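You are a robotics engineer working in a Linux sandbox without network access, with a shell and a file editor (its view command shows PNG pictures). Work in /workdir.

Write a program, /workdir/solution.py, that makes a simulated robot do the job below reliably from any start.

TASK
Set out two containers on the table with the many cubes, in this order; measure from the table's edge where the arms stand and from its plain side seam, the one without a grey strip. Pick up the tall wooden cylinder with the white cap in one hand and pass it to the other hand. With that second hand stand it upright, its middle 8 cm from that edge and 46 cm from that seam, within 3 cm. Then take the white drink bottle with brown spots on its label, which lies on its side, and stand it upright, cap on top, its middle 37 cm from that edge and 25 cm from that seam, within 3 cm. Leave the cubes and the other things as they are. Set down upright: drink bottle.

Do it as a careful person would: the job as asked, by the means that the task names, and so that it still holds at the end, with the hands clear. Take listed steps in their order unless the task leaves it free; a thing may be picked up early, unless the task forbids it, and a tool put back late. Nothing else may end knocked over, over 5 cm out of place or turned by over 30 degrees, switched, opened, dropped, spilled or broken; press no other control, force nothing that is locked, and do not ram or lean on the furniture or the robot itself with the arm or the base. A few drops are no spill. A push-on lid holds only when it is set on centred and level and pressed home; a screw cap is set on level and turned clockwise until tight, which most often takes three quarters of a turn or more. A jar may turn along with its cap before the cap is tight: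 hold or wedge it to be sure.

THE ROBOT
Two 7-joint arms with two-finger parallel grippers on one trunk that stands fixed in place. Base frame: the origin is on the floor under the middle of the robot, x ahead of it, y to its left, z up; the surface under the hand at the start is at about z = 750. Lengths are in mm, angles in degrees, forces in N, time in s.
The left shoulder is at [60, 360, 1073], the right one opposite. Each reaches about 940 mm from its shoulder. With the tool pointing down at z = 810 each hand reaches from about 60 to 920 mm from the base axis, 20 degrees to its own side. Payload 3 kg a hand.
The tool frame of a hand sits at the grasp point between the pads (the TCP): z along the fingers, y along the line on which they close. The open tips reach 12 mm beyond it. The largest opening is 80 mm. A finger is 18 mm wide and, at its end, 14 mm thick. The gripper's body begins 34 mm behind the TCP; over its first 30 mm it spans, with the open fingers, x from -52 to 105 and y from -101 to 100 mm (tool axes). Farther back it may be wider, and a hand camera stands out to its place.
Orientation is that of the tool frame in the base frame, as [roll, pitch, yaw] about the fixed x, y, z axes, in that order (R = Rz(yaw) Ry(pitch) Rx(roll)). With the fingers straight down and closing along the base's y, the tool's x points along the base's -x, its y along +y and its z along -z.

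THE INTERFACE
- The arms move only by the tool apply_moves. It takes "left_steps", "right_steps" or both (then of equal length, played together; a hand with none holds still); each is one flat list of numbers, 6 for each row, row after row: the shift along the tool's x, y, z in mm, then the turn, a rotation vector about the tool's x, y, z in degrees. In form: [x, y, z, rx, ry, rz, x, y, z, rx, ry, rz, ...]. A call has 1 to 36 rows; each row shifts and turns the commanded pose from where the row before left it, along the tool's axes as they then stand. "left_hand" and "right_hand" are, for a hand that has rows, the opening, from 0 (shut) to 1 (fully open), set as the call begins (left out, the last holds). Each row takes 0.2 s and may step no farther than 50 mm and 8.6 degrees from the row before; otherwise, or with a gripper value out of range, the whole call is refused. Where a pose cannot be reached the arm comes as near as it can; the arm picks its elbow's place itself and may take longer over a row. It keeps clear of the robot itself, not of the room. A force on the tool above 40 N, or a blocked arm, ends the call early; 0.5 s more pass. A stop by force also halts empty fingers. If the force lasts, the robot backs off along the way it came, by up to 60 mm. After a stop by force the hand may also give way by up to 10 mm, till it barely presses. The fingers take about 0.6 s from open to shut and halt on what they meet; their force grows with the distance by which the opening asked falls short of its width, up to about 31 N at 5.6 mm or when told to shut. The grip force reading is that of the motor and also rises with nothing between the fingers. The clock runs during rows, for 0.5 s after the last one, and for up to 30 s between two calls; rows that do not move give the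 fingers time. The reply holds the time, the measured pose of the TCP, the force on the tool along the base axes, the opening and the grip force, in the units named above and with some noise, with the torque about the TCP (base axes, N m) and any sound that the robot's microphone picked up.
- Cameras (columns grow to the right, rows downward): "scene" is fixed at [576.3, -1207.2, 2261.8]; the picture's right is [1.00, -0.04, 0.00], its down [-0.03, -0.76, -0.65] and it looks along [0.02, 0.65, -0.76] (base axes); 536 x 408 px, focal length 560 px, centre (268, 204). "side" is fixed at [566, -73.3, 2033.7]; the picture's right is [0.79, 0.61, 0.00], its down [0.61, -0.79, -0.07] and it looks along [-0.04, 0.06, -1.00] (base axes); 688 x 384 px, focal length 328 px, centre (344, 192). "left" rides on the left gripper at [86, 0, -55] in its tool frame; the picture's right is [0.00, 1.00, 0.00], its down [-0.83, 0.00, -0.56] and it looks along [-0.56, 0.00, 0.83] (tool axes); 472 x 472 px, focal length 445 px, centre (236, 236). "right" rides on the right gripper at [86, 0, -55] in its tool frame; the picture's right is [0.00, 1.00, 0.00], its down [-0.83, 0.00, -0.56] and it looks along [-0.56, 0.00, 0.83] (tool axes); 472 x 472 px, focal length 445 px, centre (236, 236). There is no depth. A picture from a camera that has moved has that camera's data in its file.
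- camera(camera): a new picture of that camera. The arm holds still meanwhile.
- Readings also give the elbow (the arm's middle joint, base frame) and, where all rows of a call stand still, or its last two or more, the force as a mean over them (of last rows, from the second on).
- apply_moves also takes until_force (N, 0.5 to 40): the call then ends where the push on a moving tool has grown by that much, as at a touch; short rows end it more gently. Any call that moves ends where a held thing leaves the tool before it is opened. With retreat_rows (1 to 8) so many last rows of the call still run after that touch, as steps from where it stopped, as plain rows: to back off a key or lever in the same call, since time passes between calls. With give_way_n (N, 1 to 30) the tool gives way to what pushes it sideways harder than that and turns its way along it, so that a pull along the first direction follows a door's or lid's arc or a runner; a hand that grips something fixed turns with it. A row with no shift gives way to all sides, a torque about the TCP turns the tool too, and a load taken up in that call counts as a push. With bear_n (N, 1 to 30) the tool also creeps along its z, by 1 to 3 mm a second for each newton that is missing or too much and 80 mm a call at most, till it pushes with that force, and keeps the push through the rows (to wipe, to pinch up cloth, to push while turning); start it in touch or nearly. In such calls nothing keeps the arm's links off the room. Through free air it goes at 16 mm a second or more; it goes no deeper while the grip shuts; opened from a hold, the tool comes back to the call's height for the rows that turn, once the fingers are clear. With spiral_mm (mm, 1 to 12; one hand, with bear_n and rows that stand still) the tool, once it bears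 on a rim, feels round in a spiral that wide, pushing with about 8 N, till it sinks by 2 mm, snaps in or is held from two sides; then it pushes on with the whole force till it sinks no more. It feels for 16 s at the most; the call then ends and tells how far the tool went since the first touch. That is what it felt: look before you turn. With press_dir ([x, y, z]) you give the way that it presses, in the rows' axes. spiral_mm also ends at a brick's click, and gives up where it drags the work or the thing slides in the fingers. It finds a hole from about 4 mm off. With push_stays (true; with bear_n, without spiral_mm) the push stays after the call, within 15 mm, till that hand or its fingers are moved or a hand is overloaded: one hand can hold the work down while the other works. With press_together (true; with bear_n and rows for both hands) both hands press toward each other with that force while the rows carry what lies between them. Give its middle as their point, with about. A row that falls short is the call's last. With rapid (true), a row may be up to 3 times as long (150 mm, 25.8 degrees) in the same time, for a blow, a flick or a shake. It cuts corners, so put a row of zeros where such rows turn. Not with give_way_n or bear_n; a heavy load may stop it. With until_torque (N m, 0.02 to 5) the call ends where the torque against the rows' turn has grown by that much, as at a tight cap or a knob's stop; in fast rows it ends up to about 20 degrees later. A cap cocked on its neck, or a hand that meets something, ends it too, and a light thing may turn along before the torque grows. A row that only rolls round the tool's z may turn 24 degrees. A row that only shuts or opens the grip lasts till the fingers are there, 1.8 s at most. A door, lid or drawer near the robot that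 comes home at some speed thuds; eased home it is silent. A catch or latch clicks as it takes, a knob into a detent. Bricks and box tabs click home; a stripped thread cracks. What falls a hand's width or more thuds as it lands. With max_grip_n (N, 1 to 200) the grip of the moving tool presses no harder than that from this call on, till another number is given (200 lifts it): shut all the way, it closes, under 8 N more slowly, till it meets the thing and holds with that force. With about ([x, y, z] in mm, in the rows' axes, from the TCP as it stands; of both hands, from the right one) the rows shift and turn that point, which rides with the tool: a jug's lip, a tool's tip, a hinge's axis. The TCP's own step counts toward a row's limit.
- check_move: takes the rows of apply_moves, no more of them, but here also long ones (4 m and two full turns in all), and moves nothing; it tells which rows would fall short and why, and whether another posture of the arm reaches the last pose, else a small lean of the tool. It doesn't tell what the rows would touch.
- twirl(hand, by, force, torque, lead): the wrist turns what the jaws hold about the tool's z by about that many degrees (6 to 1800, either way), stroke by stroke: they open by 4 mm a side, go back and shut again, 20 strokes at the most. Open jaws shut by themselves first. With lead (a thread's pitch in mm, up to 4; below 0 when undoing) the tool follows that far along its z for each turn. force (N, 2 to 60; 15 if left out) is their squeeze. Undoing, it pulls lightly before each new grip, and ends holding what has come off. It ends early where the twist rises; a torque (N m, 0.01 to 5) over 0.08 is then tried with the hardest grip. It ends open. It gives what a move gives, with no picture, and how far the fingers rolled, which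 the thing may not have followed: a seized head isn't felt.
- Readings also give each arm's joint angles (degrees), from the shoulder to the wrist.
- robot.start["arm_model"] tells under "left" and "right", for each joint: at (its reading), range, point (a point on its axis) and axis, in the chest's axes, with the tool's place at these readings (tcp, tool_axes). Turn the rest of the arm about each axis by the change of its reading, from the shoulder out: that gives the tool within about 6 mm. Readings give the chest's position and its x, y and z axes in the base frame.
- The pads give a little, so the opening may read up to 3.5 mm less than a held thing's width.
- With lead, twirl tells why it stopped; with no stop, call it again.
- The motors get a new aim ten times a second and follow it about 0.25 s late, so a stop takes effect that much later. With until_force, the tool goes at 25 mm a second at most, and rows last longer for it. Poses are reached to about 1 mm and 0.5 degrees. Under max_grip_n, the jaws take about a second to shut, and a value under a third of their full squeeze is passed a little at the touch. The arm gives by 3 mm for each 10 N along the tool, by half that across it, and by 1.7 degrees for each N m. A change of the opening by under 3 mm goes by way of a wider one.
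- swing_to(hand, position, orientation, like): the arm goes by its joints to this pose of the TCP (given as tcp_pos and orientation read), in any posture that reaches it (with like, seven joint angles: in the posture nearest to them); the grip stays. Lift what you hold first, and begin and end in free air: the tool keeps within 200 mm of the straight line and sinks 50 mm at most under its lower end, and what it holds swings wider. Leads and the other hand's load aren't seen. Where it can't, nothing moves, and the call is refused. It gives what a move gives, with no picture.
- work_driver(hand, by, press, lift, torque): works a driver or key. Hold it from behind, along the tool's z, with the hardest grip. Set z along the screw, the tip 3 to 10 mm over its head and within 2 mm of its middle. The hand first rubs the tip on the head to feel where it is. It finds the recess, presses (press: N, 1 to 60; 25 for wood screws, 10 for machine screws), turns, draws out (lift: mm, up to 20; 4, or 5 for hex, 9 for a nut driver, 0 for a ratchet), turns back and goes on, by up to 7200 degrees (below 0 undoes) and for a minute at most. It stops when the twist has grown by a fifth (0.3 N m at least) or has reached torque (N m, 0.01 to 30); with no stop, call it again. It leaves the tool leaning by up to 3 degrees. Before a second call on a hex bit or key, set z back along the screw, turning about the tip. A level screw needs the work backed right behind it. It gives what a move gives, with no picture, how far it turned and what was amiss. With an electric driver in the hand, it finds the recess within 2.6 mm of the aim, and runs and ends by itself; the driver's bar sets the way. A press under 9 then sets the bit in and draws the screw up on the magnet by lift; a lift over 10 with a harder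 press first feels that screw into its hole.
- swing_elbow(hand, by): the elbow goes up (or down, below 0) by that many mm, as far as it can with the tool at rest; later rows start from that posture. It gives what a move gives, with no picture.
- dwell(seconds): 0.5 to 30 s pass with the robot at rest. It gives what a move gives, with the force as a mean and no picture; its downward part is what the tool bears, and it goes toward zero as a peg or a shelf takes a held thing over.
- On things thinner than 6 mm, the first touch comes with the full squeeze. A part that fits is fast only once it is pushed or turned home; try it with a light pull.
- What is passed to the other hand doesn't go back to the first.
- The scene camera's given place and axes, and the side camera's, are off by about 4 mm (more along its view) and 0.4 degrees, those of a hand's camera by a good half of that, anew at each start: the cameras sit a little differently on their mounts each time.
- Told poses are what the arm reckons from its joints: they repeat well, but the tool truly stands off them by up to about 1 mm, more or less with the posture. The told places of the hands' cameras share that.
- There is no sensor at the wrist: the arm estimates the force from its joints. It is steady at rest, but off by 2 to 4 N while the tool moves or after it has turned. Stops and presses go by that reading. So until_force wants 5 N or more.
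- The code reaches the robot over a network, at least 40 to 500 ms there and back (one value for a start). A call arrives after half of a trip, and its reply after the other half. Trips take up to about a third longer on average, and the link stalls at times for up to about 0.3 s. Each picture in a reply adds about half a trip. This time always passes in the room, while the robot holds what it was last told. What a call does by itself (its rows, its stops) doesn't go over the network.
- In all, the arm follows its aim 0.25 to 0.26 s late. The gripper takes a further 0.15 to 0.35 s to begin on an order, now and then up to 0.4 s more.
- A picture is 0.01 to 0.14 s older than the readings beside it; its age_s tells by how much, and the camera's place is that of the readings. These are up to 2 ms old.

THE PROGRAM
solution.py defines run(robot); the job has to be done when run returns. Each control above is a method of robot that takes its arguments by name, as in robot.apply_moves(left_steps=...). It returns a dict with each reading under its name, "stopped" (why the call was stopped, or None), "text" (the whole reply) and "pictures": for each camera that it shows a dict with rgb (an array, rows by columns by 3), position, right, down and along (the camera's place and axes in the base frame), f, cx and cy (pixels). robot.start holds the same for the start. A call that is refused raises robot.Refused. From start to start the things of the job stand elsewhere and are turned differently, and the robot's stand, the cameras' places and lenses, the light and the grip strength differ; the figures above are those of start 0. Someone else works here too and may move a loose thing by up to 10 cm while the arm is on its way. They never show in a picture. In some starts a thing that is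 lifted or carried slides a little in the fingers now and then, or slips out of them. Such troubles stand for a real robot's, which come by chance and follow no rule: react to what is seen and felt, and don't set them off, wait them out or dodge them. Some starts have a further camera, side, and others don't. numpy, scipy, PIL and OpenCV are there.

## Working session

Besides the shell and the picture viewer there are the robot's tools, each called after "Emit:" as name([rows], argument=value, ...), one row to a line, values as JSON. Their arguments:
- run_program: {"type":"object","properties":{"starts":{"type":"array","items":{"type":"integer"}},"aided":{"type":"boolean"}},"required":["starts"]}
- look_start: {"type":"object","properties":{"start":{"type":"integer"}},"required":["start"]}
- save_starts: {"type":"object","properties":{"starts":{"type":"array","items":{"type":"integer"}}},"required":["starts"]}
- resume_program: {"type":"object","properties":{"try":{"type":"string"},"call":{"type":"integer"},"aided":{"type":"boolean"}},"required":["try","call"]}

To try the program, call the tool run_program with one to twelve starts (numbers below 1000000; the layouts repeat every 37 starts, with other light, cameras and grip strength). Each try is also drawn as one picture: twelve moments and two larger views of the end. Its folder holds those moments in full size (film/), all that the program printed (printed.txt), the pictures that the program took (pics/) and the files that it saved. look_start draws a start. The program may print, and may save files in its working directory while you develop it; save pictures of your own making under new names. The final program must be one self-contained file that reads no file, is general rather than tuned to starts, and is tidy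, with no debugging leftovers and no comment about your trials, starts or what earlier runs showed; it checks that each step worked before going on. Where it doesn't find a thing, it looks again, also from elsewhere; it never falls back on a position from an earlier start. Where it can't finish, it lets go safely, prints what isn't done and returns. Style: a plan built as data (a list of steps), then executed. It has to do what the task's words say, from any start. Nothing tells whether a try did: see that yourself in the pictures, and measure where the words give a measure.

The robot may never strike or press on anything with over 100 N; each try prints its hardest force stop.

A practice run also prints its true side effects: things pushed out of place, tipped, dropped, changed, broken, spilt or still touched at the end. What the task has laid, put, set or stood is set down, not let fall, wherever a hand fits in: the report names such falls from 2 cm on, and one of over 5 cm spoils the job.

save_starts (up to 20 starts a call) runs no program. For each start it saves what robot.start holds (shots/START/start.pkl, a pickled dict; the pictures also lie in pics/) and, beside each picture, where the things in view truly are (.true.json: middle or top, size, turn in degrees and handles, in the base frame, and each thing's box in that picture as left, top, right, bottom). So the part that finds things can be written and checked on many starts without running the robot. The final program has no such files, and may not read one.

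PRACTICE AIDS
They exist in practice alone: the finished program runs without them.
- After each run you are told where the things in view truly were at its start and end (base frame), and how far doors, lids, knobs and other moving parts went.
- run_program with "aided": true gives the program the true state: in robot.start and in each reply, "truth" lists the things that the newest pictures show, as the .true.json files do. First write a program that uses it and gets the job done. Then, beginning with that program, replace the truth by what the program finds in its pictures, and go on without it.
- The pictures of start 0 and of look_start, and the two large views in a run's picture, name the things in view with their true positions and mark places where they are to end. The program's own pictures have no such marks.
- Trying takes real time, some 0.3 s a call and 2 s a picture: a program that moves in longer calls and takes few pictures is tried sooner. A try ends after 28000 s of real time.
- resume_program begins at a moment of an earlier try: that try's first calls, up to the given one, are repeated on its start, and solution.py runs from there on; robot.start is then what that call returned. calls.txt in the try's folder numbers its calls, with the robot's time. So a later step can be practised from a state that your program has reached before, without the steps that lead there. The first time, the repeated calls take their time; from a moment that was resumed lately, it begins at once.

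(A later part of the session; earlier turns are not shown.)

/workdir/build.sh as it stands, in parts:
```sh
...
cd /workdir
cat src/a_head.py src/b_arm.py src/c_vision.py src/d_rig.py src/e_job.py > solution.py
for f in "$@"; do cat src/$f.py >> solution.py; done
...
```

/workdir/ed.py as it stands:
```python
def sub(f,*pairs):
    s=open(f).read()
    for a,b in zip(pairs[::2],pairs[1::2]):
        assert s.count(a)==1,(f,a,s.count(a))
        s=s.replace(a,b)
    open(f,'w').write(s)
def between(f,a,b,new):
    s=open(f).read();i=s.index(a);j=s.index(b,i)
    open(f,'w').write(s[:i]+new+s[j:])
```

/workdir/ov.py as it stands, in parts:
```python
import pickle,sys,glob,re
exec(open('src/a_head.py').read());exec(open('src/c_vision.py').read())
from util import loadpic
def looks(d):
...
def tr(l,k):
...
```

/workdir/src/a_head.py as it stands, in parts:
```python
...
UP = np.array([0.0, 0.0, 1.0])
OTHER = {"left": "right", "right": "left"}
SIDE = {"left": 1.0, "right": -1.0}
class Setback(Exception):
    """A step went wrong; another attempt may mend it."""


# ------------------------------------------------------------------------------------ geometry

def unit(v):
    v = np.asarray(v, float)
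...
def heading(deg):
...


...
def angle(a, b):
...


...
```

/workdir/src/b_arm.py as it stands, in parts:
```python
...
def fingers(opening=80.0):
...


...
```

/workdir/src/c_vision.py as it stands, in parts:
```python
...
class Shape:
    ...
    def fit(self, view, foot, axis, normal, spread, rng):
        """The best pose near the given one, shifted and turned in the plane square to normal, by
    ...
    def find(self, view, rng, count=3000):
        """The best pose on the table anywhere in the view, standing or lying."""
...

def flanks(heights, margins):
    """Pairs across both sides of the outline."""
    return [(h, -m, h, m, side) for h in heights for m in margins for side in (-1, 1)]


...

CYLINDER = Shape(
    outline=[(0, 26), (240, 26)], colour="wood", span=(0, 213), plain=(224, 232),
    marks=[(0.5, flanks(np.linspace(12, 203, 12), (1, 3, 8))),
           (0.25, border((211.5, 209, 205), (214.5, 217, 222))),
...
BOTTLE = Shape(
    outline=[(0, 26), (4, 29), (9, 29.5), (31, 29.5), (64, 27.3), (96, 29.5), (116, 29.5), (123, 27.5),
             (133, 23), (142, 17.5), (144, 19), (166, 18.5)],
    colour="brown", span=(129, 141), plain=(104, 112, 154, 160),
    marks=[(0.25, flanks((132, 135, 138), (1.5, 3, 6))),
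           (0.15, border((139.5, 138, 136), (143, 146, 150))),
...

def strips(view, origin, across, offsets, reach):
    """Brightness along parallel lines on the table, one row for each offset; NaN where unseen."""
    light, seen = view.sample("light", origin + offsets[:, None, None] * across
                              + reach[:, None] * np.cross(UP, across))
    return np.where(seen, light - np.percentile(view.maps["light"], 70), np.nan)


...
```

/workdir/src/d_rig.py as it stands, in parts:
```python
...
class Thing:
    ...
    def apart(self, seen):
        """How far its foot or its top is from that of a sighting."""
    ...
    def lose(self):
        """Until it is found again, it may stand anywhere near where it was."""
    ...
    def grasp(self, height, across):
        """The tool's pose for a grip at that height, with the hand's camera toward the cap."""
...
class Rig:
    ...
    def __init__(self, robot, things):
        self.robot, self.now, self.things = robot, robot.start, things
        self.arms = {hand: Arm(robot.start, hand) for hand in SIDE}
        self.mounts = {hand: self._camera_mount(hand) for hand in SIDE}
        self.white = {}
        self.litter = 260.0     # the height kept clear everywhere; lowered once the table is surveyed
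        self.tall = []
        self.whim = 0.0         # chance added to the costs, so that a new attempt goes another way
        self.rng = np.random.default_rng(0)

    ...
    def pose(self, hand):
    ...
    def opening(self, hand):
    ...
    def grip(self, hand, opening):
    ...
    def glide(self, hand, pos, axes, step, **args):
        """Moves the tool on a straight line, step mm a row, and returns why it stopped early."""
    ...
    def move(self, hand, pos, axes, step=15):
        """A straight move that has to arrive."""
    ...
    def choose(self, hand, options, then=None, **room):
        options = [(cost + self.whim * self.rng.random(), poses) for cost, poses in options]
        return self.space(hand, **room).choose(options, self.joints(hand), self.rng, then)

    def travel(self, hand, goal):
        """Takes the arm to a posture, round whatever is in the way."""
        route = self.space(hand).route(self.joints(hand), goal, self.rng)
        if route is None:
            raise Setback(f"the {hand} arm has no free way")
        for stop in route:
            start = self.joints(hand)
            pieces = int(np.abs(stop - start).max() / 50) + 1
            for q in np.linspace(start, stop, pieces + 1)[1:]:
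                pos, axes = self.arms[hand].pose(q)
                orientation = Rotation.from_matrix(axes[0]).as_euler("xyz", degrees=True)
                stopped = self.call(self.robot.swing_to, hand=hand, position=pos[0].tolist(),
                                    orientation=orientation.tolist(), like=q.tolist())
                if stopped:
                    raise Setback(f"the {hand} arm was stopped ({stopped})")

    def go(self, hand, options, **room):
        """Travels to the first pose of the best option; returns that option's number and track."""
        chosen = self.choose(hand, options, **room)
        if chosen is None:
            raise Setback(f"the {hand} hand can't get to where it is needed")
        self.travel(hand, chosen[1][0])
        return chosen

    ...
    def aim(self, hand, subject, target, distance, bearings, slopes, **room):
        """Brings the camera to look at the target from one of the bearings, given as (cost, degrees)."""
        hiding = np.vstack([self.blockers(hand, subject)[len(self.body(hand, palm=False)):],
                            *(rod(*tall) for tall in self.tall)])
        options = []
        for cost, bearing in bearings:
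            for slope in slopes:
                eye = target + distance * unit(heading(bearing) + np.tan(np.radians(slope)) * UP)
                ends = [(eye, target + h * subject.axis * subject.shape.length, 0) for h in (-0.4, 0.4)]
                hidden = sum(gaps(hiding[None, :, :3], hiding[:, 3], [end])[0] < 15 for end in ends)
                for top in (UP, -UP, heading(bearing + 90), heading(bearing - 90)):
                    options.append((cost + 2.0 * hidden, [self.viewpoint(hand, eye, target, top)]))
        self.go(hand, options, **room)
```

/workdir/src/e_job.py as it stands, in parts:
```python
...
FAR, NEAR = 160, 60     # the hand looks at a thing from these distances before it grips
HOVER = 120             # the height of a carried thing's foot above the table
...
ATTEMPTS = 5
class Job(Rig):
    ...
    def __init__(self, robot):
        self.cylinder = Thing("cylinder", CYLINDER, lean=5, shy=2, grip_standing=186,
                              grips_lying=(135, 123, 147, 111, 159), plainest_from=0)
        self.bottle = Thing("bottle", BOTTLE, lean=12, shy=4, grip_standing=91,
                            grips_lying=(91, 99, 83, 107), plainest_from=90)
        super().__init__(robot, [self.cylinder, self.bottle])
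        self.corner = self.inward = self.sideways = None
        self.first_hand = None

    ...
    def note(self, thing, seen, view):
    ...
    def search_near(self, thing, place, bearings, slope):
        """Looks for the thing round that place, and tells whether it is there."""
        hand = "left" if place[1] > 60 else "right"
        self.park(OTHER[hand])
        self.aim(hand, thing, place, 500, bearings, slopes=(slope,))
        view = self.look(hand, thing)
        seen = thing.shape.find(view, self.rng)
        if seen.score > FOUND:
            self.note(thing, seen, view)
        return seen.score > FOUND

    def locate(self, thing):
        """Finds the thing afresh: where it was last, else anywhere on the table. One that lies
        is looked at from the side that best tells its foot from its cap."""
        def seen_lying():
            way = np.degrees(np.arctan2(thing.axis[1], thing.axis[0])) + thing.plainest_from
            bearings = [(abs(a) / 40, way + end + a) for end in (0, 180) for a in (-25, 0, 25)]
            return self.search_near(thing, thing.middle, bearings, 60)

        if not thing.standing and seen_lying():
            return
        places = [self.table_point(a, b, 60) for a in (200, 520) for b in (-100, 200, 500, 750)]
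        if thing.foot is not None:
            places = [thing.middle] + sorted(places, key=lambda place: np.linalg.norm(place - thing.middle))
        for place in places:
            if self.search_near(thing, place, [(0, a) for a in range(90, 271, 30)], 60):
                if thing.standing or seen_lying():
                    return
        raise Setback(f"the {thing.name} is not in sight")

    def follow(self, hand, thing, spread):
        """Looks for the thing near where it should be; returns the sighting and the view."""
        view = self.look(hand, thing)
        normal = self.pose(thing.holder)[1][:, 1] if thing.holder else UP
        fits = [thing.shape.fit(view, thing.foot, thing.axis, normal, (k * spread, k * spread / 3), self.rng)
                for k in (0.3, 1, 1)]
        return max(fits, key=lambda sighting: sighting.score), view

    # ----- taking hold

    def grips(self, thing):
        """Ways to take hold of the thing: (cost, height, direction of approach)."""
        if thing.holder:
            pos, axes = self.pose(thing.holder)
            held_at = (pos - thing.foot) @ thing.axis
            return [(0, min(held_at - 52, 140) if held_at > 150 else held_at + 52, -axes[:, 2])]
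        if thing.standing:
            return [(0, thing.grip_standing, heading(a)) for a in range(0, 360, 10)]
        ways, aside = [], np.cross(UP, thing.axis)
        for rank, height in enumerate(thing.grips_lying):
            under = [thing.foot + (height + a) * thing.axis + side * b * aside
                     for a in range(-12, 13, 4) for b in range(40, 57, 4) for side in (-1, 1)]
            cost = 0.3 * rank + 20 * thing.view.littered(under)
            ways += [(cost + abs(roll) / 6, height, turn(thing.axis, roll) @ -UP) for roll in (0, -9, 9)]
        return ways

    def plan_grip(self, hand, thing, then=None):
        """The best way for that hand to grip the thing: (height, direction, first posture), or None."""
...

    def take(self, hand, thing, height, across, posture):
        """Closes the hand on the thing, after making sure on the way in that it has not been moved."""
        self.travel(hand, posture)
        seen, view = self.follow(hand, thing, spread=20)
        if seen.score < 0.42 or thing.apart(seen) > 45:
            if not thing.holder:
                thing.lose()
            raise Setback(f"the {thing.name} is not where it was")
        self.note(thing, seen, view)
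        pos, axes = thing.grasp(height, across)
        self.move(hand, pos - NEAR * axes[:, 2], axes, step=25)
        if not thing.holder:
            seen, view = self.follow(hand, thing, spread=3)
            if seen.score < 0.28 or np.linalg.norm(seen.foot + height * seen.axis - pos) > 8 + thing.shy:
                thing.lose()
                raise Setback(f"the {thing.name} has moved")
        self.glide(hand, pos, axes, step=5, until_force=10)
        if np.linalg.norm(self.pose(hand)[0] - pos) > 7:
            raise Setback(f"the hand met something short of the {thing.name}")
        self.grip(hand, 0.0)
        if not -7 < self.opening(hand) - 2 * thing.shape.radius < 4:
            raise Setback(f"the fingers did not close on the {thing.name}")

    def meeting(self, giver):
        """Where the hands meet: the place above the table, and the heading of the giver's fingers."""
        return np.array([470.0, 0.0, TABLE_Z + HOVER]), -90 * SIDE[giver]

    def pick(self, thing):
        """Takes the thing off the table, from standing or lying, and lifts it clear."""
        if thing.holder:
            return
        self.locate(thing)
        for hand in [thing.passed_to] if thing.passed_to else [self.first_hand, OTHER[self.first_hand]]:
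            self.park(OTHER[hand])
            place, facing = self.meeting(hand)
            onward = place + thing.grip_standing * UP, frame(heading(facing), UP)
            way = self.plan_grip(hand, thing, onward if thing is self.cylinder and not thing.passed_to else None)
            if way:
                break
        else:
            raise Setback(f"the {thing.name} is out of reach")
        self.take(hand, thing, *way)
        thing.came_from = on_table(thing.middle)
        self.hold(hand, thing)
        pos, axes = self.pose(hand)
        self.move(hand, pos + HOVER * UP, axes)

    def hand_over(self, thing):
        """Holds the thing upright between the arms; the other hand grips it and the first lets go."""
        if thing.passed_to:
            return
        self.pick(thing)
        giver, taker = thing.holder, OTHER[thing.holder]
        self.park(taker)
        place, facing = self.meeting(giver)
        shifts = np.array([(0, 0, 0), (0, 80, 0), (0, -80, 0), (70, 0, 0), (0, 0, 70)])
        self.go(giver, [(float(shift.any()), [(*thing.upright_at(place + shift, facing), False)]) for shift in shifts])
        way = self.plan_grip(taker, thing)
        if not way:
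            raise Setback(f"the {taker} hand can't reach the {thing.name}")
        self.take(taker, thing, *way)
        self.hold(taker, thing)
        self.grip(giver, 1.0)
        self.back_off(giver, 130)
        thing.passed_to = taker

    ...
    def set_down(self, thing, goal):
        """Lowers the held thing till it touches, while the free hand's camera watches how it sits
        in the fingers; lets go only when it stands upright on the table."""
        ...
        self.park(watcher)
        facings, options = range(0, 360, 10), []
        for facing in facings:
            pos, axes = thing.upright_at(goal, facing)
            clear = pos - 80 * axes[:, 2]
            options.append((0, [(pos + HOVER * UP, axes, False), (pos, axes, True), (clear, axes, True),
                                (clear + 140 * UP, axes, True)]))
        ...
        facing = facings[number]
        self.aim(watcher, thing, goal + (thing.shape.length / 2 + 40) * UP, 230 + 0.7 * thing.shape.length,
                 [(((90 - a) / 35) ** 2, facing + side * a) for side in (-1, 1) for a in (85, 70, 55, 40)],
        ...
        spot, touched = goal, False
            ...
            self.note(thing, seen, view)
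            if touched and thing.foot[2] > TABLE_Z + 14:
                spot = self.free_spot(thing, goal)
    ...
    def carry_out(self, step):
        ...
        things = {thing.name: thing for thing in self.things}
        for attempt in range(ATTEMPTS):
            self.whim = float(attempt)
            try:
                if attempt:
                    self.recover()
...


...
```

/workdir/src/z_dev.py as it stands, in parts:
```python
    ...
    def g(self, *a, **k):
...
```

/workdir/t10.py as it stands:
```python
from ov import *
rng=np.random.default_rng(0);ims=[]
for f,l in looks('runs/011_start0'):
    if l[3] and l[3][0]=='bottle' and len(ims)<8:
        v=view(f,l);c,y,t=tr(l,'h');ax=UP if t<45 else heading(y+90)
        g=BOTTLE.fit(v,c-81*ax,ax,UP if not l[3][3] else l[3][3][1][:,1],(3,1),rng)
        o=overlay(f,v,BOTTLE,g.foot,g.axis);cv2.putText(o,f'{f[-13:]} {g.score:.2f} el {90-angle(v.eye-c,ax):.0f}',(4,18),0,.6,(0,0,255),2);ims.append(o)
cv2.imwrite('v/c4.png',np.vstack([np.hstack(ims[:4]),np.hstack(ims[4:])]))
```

View /workdir/v/c4.png

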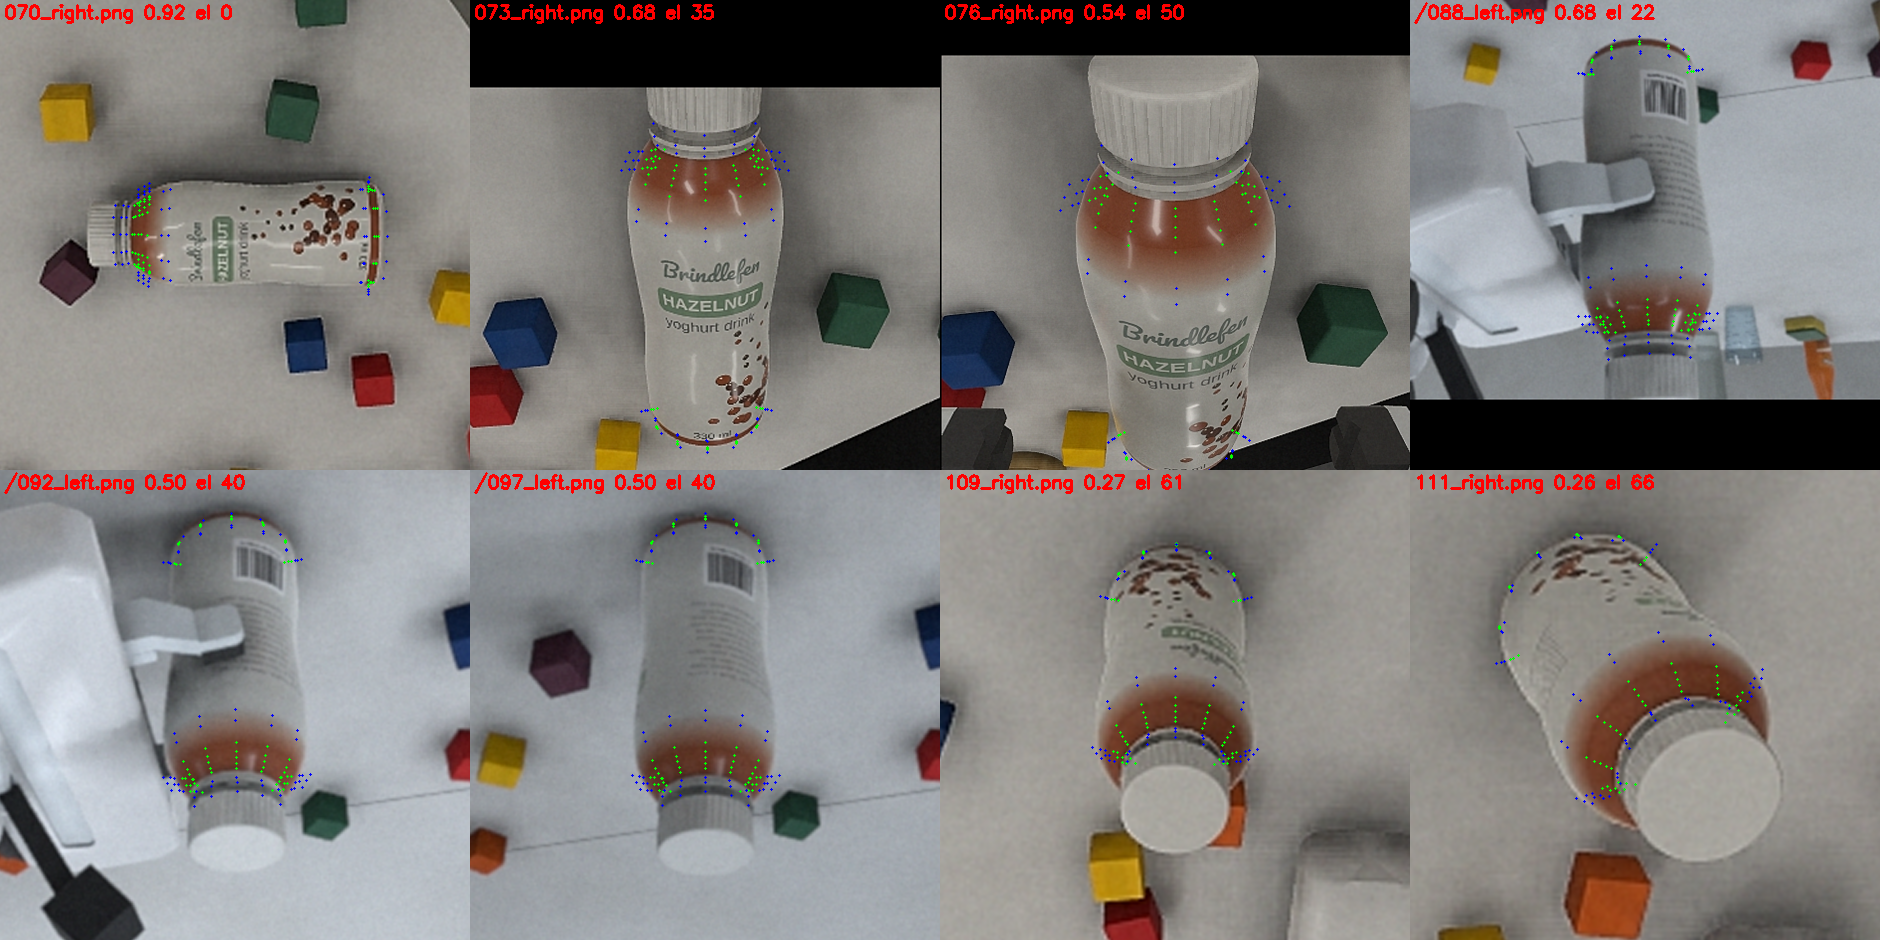

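```bash
cd /workdir; python - <<'E'
from ed import *
between('src/c_vision.py','def flanks','CYLINDER = Shape','''def flanks(heights, inside, outside):
    """Pairs across both sides of the outline, so far inside and outside it."""
    return [(h, -a, h, b, side) for h in heights for a, b in zip(inside, outside) for side in (-1, 1)]


def border(inside, outside, swell=0):
    """Pairs across a ring where the colour ends, from heights inside to heights outside it."""
    return [(a, 0, b, swell, bearing) for a, b in zip(inside, outside) for bearing in np.linspace(-0.7, 0.7, 5)]


''')
sub('src/c_vision.py','flanks(np.linspace(12, 203, 12), (1, 3, 8))','flanks(np.linspace(12, 203, 12), (1, 3, 8), (1, 3, 8))')
s=open('src/c_vision.py').read();i=s.index('    marks=[(0.25, flanks((132');j=s.index('\n\n\ndef strips')
open('src/c_vision.py','w').write(s[:i]+'''    marks=[(0.25, flanks((131, 134, 137), (1.5, 3, 6), (2.5, 4, 7))),
           (0.15, border((139.5, 138, 136), (143, 146, 150))),
           (0.15, border((131, 134), (123, 119))),
           (0.15, border((7, 8.5), (2, 0), swell=3)),
           (0.2, border((7, 8.5), (14, 17))),
           (0.1, flanks((8,), (1, 2, 4), (1.5, 3, 5)))])'''+s[j:])
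sub('src/a_head.py','''    """A step went wrong; another attempt may mend it."""
''','''    """A step went wrong; another attempt may mend it."""


class NoWay(Setback):
    """An arm can't get to where it is needed."""
''')
sub('src/d_rig.py','raise Setback(f"the {hand} arm has no free way")','raise NoWay(f"the {hand} arm has no free way")',
'raise Setback(f"the {hand} hand can\'t get','raise NoWay(f"the {hand} hand can\'t get',
'self.whim = 0.0         # chance added to the costs, so that a new attempt goes another way','self.attempt = 0        # later attempts add chance to the costs, so that they go another way',
'self.whim * self.rng','self.attempt * self.rng',
'''options.append((cost + 2.0 * hidden, [''','''options.append((cost + 2.0 * hidden + (slope - slopes[0]) / 15, [''')
sub('src/e_job.py','''        for attempt in range(ATTEMPTS):
            self.whim = float(attempt)
            try:
                if attempt:''','''        for self.attempt in range(ATTEMPTS):
            try:
                if self.attempt:''','lean=5, shy=2','lean=5, shy=3',
'''            if self.search_near(thing, place, [(0, a) for a in range(90, 271, 30)], 60):
                if thing.standing or seen_lying():
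                    return
''','''            for slope in 25, 75:
                if self.search_near(thing, place, [(0, a) for a in range(0, 360, 30)], slope):
                    if thing.standing or seen_lying():
                        return
''','''        self.aim(hand, thing, place, 500, bearings, slopes=(slope,))
''','''        with suppress(NoWay):
            self.aim(hand, thing, place, 480, bearings, slopes=(slope, slope + 10))
''')
between('src/e_job.py','    # ----- taking hold','    def grips','''    def watch(self, thing, foot, track=None):
        """Brings the free hand's camera to see the held thing above that place, along the line on
        which its fingers close: that is where a slide or a tilt in the grip shows."""
        ahead = self.pose(thing.holder)[1][:, 2]
        facing = np.degrees(np.arctan2(ahead[1], ahead[0]))
        bearings = [(((90 - a) / 35) ** 2, facing + side * a) for side in (-1, 1) for a in (85, 70, 55, 40)]
        try:
            self.aim(OTHER[thing.holder], thing, foot + (thing.shape.length / 2 + 30) * UP,
                     260 + 0.6 * thing.shape.length, bearings, slopes=(6, 16, 28), other_track=track)
        except NoWay:
            if self.attempt < 2:
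                raise

    def check_hold(self, thing):
        """Measures how the thing sits in the fingers. After two attempts, the last measure has to do."""
        seen, thing.view = self.follow(OTHER[thing.holder], thing, spread=20)
        if seen.score > 0.42:
            self.note(thing, seen, thing.view)
        elif self.attempt < 2:
            raise Setback(f"the {thing.name} can't be made out in the hand")

    # ----- taking hold

''')
between('src/e_job.py','    def take(','    def meeting','''    def close_in(self, hand, thing, height, across):
        """Nears the thing on the table, making sure from far and from near that it has not been moved."""
        seen, view = self.follow(hand, thing, spread=20)
        if seen.score > 0.42 and thing.apart(seen) < 45:
            self.note(thing, seen, view)
            pos, axes = thing.grasp(height, across)
            self.move(hand, pos - NEAR * axes[:, 2], axes, step=25)
            seen, view = self.follow(hand, thing, spread=3)
            shift = seen.foot - thing.foot + height * (seen.axis - thing.axis)
            if seen.score > 0.28 and np.linalg.norm(shift) < 8:
                thing.foot = thing.foot + shift / 2
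                return
        thing.lose()
        raise Setback(f"the {thing.name} is not where it was")

    def take(self, hand, thing, height, across):
        """Puts the fingers round the thing and closes them."""
        pos, axes = thing.grasp(height, across)
        self.move(hand, pos - NEAR * axes[:, 2], axes, step=25)
        self.glide(hand, pos, axes, step=5, until_force=10)
        if np.linalg.norm(self.pose(hand)[0] - pos) > 7:
            raise Setback(f"the hand met something short of the {thing.name}")
        self.grip(hand, 0.0)
        if not -7 < self.opening(hand) - 2 * thing.shape.radius < 4:
            raise Setback(f"the fingers did not close on the {thing.name}")

''')
sub('src/e_job.py','''        self.take(hand, thing, *way)
''','''        height, across, posture = way
        self.travel(hand, posture)
        self.close_in(hand, thing, height, across)
        self.take(hand, thing, height, across)
''','''        way = self.plan_grip(taker, thing)
''','''        self.watch(thing, thing.foot)
        self.check_hold(thing)
        way = self.plan_grip(taker, thing)
''','''        self.take(taker, thing, *way)
''','''        height, across, posture = way
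        self.travel(taker, posture)
        self.take(taker, thing, height, across)
''','''            options.append((0, [(pos + HOVER''','''            out_of_sight = min(np.linalg.norm((goal + 330 * heading(facing + a) - lookout)[:2]) for a in (-70, 70))
            options.append((out_of_sight / 150, [(pos + HOVER''','''        facings, options = range(0, 360, 10), []
''','''        facings, options = range(0, 360, 10), []
        lookout = np.array([550.0, 150.0 * SIDE[watcher], 0.0])
''')
between('src/e_job.py','        self.aim(watcher, thing, goal','            if touched and thing.foot','''        self.watch(thing, goal, track)
        spot, touched = goal, False
        for _ in range(6):
            self.check_hold(thing)
''')
E
./build.sh z_dev; python t10.py; cat > t11.py <<'E'
from ov import *
rng=np.random.default_rng(0)
for d in sys.argv[1:]:
  for f,l in looks(d)[:45]:
    if not l[3] or l[3][0]=='bottle':
        v=view(f,l);c,y,t=tr(l,'h');ax=UP if t<45 else heading(y+90)
        if l[3] and l[3][3]: g=BOTTLE.fit(v,c-81*ax,ax,l[3][3][1][:,1],(3,1),rng)
        else: g=BOTTLE.find(v,rng)
        e=np.linalg.norm(g.foot-c+81*ax)
        print(f'{f[-13:-4]} {g.score:.2f} el {90-angle(v.eye-c,ax):.0f} e {e:.0f}',end=' | ')
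  print()
E
python t11.py runs/011_start0 runs/011_start14
```

```text
1197 solution.py
004_right 0.25 el 21 e 175 | 008_right 0.94 el -0 e 5 | 011_right 0.65 el 9 e 5 | /016_left 0.46 el -13 e 5 | /018_left 0.24 el -21 e 317 | /020_left 0.33 el -25 e 268 | 070_right 0.93 el 0 e 3 | 073_right 0.76 el 35 e 3 | 076_right 0.62 el 50 e 2 | /088_left 0.74 el 22 e 3 | /092_left 0.57 el 40 e 2 | /097_left 0.58 el 40 e 5 | 109_right 0.36 el 61 e 5 | 111_right 0.36 el 66 e 153 | 114_right 0.38 el 50 e 7 | /117_left 0.20 el 47 e 482 | /120_left 0.22 el 38 e 638 | 123_right 0.26 el 49 e 82 | 125_right 0.17 el 33 e 135 | /129_left 0.23 el 39 e 271 | /131_left 0.30 el 28 e 50 | 136_right 0.36 el 61 e 5 | 138_right 0.36 el 66 e 153 | 140_right 0.49 el 46 e 6 | /145_left 0.26 el 57 e 515 | /148_left 0.50 el 37 e 10 | 152_right 0.00 el 61 e 545 | 154_right 0.29 el 65 e 277 | /159_left 0.24 el 47 e 270 | /162_left 0.18 el 54 e 498 | 166_right 0.36 el 61 e 5 | 168_right 0.38 el 57 e 7 | 171_right 0.39 el 50 e 3 | /176_left 0.21 el 84 e 632 | /178_left 0.32 el 68 e 117 | 184_right 0.00 el 61 e 545 | 186_right 0.18 el 65 e 279 | 
005_right 0.88 el 5 e 5 | 010_right 0.93 el 0 e 4 | 012_right 0.63 el 9 e 6 | 015_right 0.48 el -13 e 6 | /020_left 0.22 el -21 e 321 | /022_left 0.31 el -25 e 271 | 077_right 0.93 el 1 e 5 | 082_right 0.74 el 35 e 3 | 084_right 0.56 el 50 e 2 | 
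```

Emit:
run_program(starts=[0,14,1,6,13,16], aided=true)

```text
start 0: the program ran to its end; ended at 170 s after 98 calls; force stops 0; side effects: none; picture: runs/012_start0/film.png
truly, at the start (base frame, mm): wooden cylinder middle [657.0, -54.0, 868.0], turned -150.0 degrees; middle table top [680.0, 100.0, 750.0], turned 90.0 degrees; hazelnut drink bottle middle [414.0, -57.0, 779.0], turned -129.0 degrees; white cylinder cap middle [657.0, -54.0, 977.0], turned -150.0 degrees; bottle cap middle [473.0, -106.0, 778.0], turned -129.0 degrees; cube middle [553.0, -220.0, 762.0], turned 108.0 degrees; cube middle [560.0, 318.0, 787.0], turned 113.0 degrees; cube middle [517.0, -94.0, 762.0], turned 96.0 degrees; cube middle [444.0, -170.0, 762.0], turned 141.0 degrees; bottle cap middle [800.0, 371.0, 907.0], turned 65.0 degrees; glue bottle middle [570.0, 211.0, 774.0], turned -88.0 degrees; cube middle [612.0, -287.0, 762.0], turned 139.0 degrees; nozzle cap middle [667.0, 214.0, 773.0], turned -88.0 degrees; cube middle [590.0, 103.0, 787.0], turned 148.0 degrees; cube middle [561.0, 318.0, 762.0], turned 104.0 degrees; yellow spindle middle [557.0, 430.0, 811.0], turned 90.0 degrees
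truly, at the end (base frame, mm): wooden cylinder middle [323.0, 154.0, 868.0], turned -155.0 degrees; middle table top [680.0, 100.0, 750.0], turned 90.0 degrees; hazelnut drink bottle middle [611.0, -56.0, 831.0], turned -85.0 degrees; white cylinder cap middle [323.0, 154.0, 977.0], turned -155.0 degrees; yellow spindle middle [557.0, 430.0, 811.0], turned 90.0 degrees
truly, parts that move: rolling pin handle turns from 0 (shut) to 360 (open) degrees: 0 at the start, 0 to 0 on the way, 0 at the end
Done: both containers stand at their places.

start 14: the program ran to its end; ended at 203 s after 118 calls; force stops 0; side effects: none; picture: runs/012_start14/film.png
truly, at the start (base frame, mm): wooden cylinder middle [973.0, -364.0, 868.0], turned -169.0 degrees; middle table top [680.0, -200.0, 750.0], turned 90.0 degrees; hazelnut drink bottle middle [414.0, -357.0, 779.0], turned -129.0 degrees; cube middle [347.0, -393.0, 762.0], turned 130.0 degrees; cube middle [297.0, -434.0, 762.0], turned 145.0 degrees; yellow spindle middle [557.0, 130.0, 811.0], turned 90.0 degrees; cube middle [560.0, 19.0, 787.0], turned 113.0 degrees; bottle cap middle [473.0, -406.0, 778.0], turned -129.0 degrees; cube middle [444.0, -470.0, 762.0], turned 141.0 degrees; bottle cap middle [800.0, 71.0, 907.0], turned 65.0 degrees; cube middle [317.0, -556.0, 762.0], turned 117.0 degrees; cube middle [376.0, -575.0, 762.0], turned 123.0 degrees; cube middle [527.0, 12.0, 762.0], turned 105.0 degrees; cube middle [561.0, 19.0, 762.0], turned 104.0 degrees; glue bottle middle [570.0, -89.0, 774.0], turned -88.0 degrees; cube middle [604.0, 26.0, 762.0], turned 87.0 degrees
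truly, at the end (base frame, mm): wooden cylinder middle [330.0, -145.0, 868.0], turned -115.0 degrees; middle table top [680.0, -200.0, 750.0], turned 90.0 degrees; hazelnut drink bottle middle [620.0, -353.0, 831.0], turned -105.0 degrees; white cylinder cap middle [330.0, -145.0, 977.0], turned -115.0 degrees; bottle cap middle [620.0, -353.0, 907.0], turned -105.0 degrees
truly, parts that move: rolling pin handle turns from 0 (shut) to 360 (open) degrees: 0 at the start, 0 to 0 on the way, 0 at the end
pick up the bottle: the bottle slipped out of the hand
Done: both containers stand at their places.

start 1: the program ran to its end; ended at 203 s after 108 calls; force stops 0; side effects: none; picture: runs/012_start1/film.png
truly, at the start (base frame, mm): wooden cylinder middle [958.0, -253.0, 868.0], turned 18.0 degrees; middle table top [680.0, -100.0, 750.0], turned 90.0 degrees; hazelnut drink bottle middle [414.0, -257.0, 779.0], turned -129.0 degrees; bottle cap middle [473.0, -306.0, 778.0], turned -129.0 degrees; cube middle [444.0, -370.0, 762.0], turned 141.0 degrees; cube middle [553.0, -420.0, 762.0], turned 108.0 degrees; cube middle [517.0, -294.0, 762.0], turned 96.0 degrees; cube middle [560.0, 119.0, 787.0], turned 113.0 degrees; rolling pin handle middle [427.0, 67.0, 770.0], turned to 0.0 degrees (shut 0.0, open 360.0); toy rolling pin middle [427.0, 67.0, 770.0], turned -21.0 degrees; cube middle [376.0, -475.0, 762.0], turned 123.0 degrees; cube middle [612.0, -487.0, 762.0], turned 139.0 degrees; cube middle [527.0, 112.0, 762.0], turned 105.0 degrees; glue bottle middle [570.0, 11.0, 774.0], turned -88.0 degrees; yellow spindle middle [557.0, 230.0, 811.0], turned 90.0 degrees; cube middle [561.0, 119.0, 762.0], turned 104.0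 degrees
truly, at the end (base frame, mm): wooden cylinder middle [327.0, -32.0, 868.0], turned -45.0 degrees; middle table top [680.0, -100.0, 750.0], turned 90.0 degrees; hazelnut drink bottle middle [618.0, -242.0, 831.0], turned -94.0 degrees; bottle cap middle [618.0, -242.0, 907.0], turned -94.0 degrees
truly, parts that move: rolling pin handle turns from 0 (shut) to 360 (open) degrees: 0 at the start, 0 to 0 on the way, 0 at the end
stand the cylinder at its place: the right hand can't get to where it is needed
stand the cylinder at its place: the right hand can't get to where it is needed
stand the cylinder at its place: the cylinder does not stand where it was set down
Done: both containers stand at their places.

start 6: the program ran to its end; ended at 206 s after 115 calls; force stops 0; side effects: none; picture: runs/012_start6/film.png
truly, at the start (base frame, mm): wooden cylinder middle [864.0, -84.0, 868.0], turned 111.0 degrees; middle table top [680.0, 100.0, 750.0], turned 90.0 degrees; hazelnut drink bottle middle [414.0, -57.0, 779.0], turned -129.0 degrees; bottle cap middle [800.0, 371.0, 907.0], turned 65.0 degrees; cube middle [553.0, -220.0, 762.0], turned 108.0 degrees; cube middle [560.0, 318.0, 787.0], turned 113.0 degrees; cube middle [444.0, -170.0, 762.0], turned 141.0 degrees; cube middle [612.0, -287.0, 762.0], turned 139.0 degrees; bottle cap middle [473.0, -106.0, 778.0], turned -129.0 degrees; yellow spindle middle [557.0, 430.0, 811.0], turned 90.0 degrees; glue bottle middle [570.0, 211.0, 774.0], turned -88.0 degrees; cube middle [604.0, 326.0, 762.0], turned 87.0 degrees; nozzle cap middle [667.0, 214.0, 773.0], turned -88.0 degrees; cube middle [561.0, 318.0, 762.0], turned 104.0 degrees; cube middle [527.0, 312.0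, 762.0], turned 105.0 degrees; cube middle [685.0, 304.0, 762.0], turned 104.0 degrees
truly, at the end (base frame, mm): wooden cylinder middle [322.0, 156.0, 868.0], turned 125.0 degrees; middle table top [680.0, 100.0, 750.0], turned 90.0 degrees; hazelnut drink bottle middle [615.0, -49.0, 831.0], turned -74.0 degrees; white cylinder cap middle [322.0, 156.0, 977.0], turned 125.0 degrees; yellow spindle middle [557.0, 430.0, 811.0], turned 90.0 degrees
truly, parts that move: rolling pin handle turns from 0 (shut) to 360 (open) degrees: 0 at the start, 0 to 0 on the way, 0 at the end
pass the cylinder to the other hand: the left hand can't reach the cylinder
pass the cylinder to the other hand: the left hand can't reach the cylinder
Done: both containers stand at their places.

start 13: the program ran to its end; ended at 192 s after 111 calls; force stops 0; side effects: none; picture: runs/012_start13/film.png
truly, at the start (base frame, mm): wooden cylinder middle [848.0, -42.0, 868.0], turned 141.0 degrees; middle table top [680.0, 100.0, 750.0], turned 90.0 degrees; hazelnut drink bottle middle [414.0, -57.0, 779.0], turned -129.0 degrees; toy rolling pin middle [427.0, 267.0, 770.0], turned -21.0 degrees; rolling pin handle middle [427.0, 267.0, 770.0], turned to 0.0 degrees (shut 0.0, open 360.0); cube middle [560.0, 319.0, 787.0], turned 113.0 degrees; glue bottle middle [570.0, 211.0, 774.0], turned -88.0 degrees; cube middle [612.0, -287.0, 762.0], turned 139.0 degrees; cube middle [553.0, -220.0, 762.0], turned 108.0 degrees; cube middle [527.0, 312.0, 762.0], turned 105.0 degrees; cube middle [590.0, 103.0, 787.0], turned 148.0 degrees; cube middle [561.0, 319.0, 762.0], turned 104.0 degrees; yellow spindle middle [557.0, 430.0, 811.0], turned 90.0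 degrees; cube middle [553.0, 121.0, 762.0], turned 132.0 degrees; cube middle [422.0, 93.0, 762.0], turned 147.0 degrees; cube middle [307.0, 265.0, 762.0], turned 64.0 degrees
truly, at the end (base frame, mm): wooden cylinder middle [329.0, 157.0, 868.0], turned 29.0 degrees; middle table top [680.0, 100.0, 750.0], turned 90.0 degrees; hazelnut drink bottle middle [618.0, -50.0, 831.0], turned -86.0 degrees; white cylinder cap middle [329.0, 157.0, 977.0], turned 29.0 degrees; yellow spindle middle [557.0, 430.0, 811.0], turned 90.0 degrees
truly, parts that move: rolling pin handle turns from 0 (shut) to 360 (open) degrees: 0 at the start, 0 to 0 on the way, 0 at the end
stand the cylinder at its place: the right hand can't get to where it is needed
stand the cylinder at its place: the right hand can't get to where it is needed
stand the cylinder at its place: the cylinder does not stand where it was set down
Done: both containers stand at their places.

start 16: the program ran to its end; ended at 166 s after 99 calls; force stops 0; side effects: none; picture: runs/012_start16/film.png
truly, at the start (base frame, mm): wooden cylinder middle [957.0, -261.0, 868.0], turned -76.0 degrees; middle table top [680.0, -100.0, 750.0], turned 90.0 degrees; hazelnut drink bottle middle [414.0, -257.0, 779.0], turned -129.0 degrees; glue bottle middle [570.0, 11.0, 774.0], turned -88.0 degrees; cube middle [590.0, -97.0, 787.0], turned 148.0 degrees; nozzle cap middle [667.0, 14.0, 773.0], turned -88.0 degrees; cube middle [560.0, 118.0, 787.0], turned 113.0 degrees; cube middle [444.0, -370.0, 762.0], turned 141.0 degrees; bottle cap middle [473.0, -306.0, 778.0], turned -129.0 degrees; cube middle [553.0, -420.0, 762.0], turned 108.0 degrees; cube middle [553.0, -80.0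, 762.0], turned 132.0 degrees; bottle cap middle [800.0, 171.0, 907.0], turned 65.0 degrees; cube middle [591.0, -99.0, 762.0], turned 103.0 degrees; cube middle [376.0, -475.0, 762.0], turned 123.0 degrees; cube middle [604.0, 126.0, 762.0], turned 87.0 degrees; cube middle [561.0, 118.0, 762.0], turned 104.0 degrees
truly, at the end (base frame, mm): wooden cylinder middle [326.0, -42.0, 868.0], turned -47.0 degrees; middle table top [680.0, -100.0, 750.0], turned 90.0 degrees; hazelnut drink bottle middle [613.0, -250.0, 831.0], turned -95.0 degrees; bottle cap middle [613.0, -250.0, 907.0], turned -95.0 degrees
truly, parts that move: rolling pin handle turns from 0 (shut) to 360 (open) degrees: 0 at the start, 0 to 0 on the way, 0 at the end
Done: both containers stand at their places.
```

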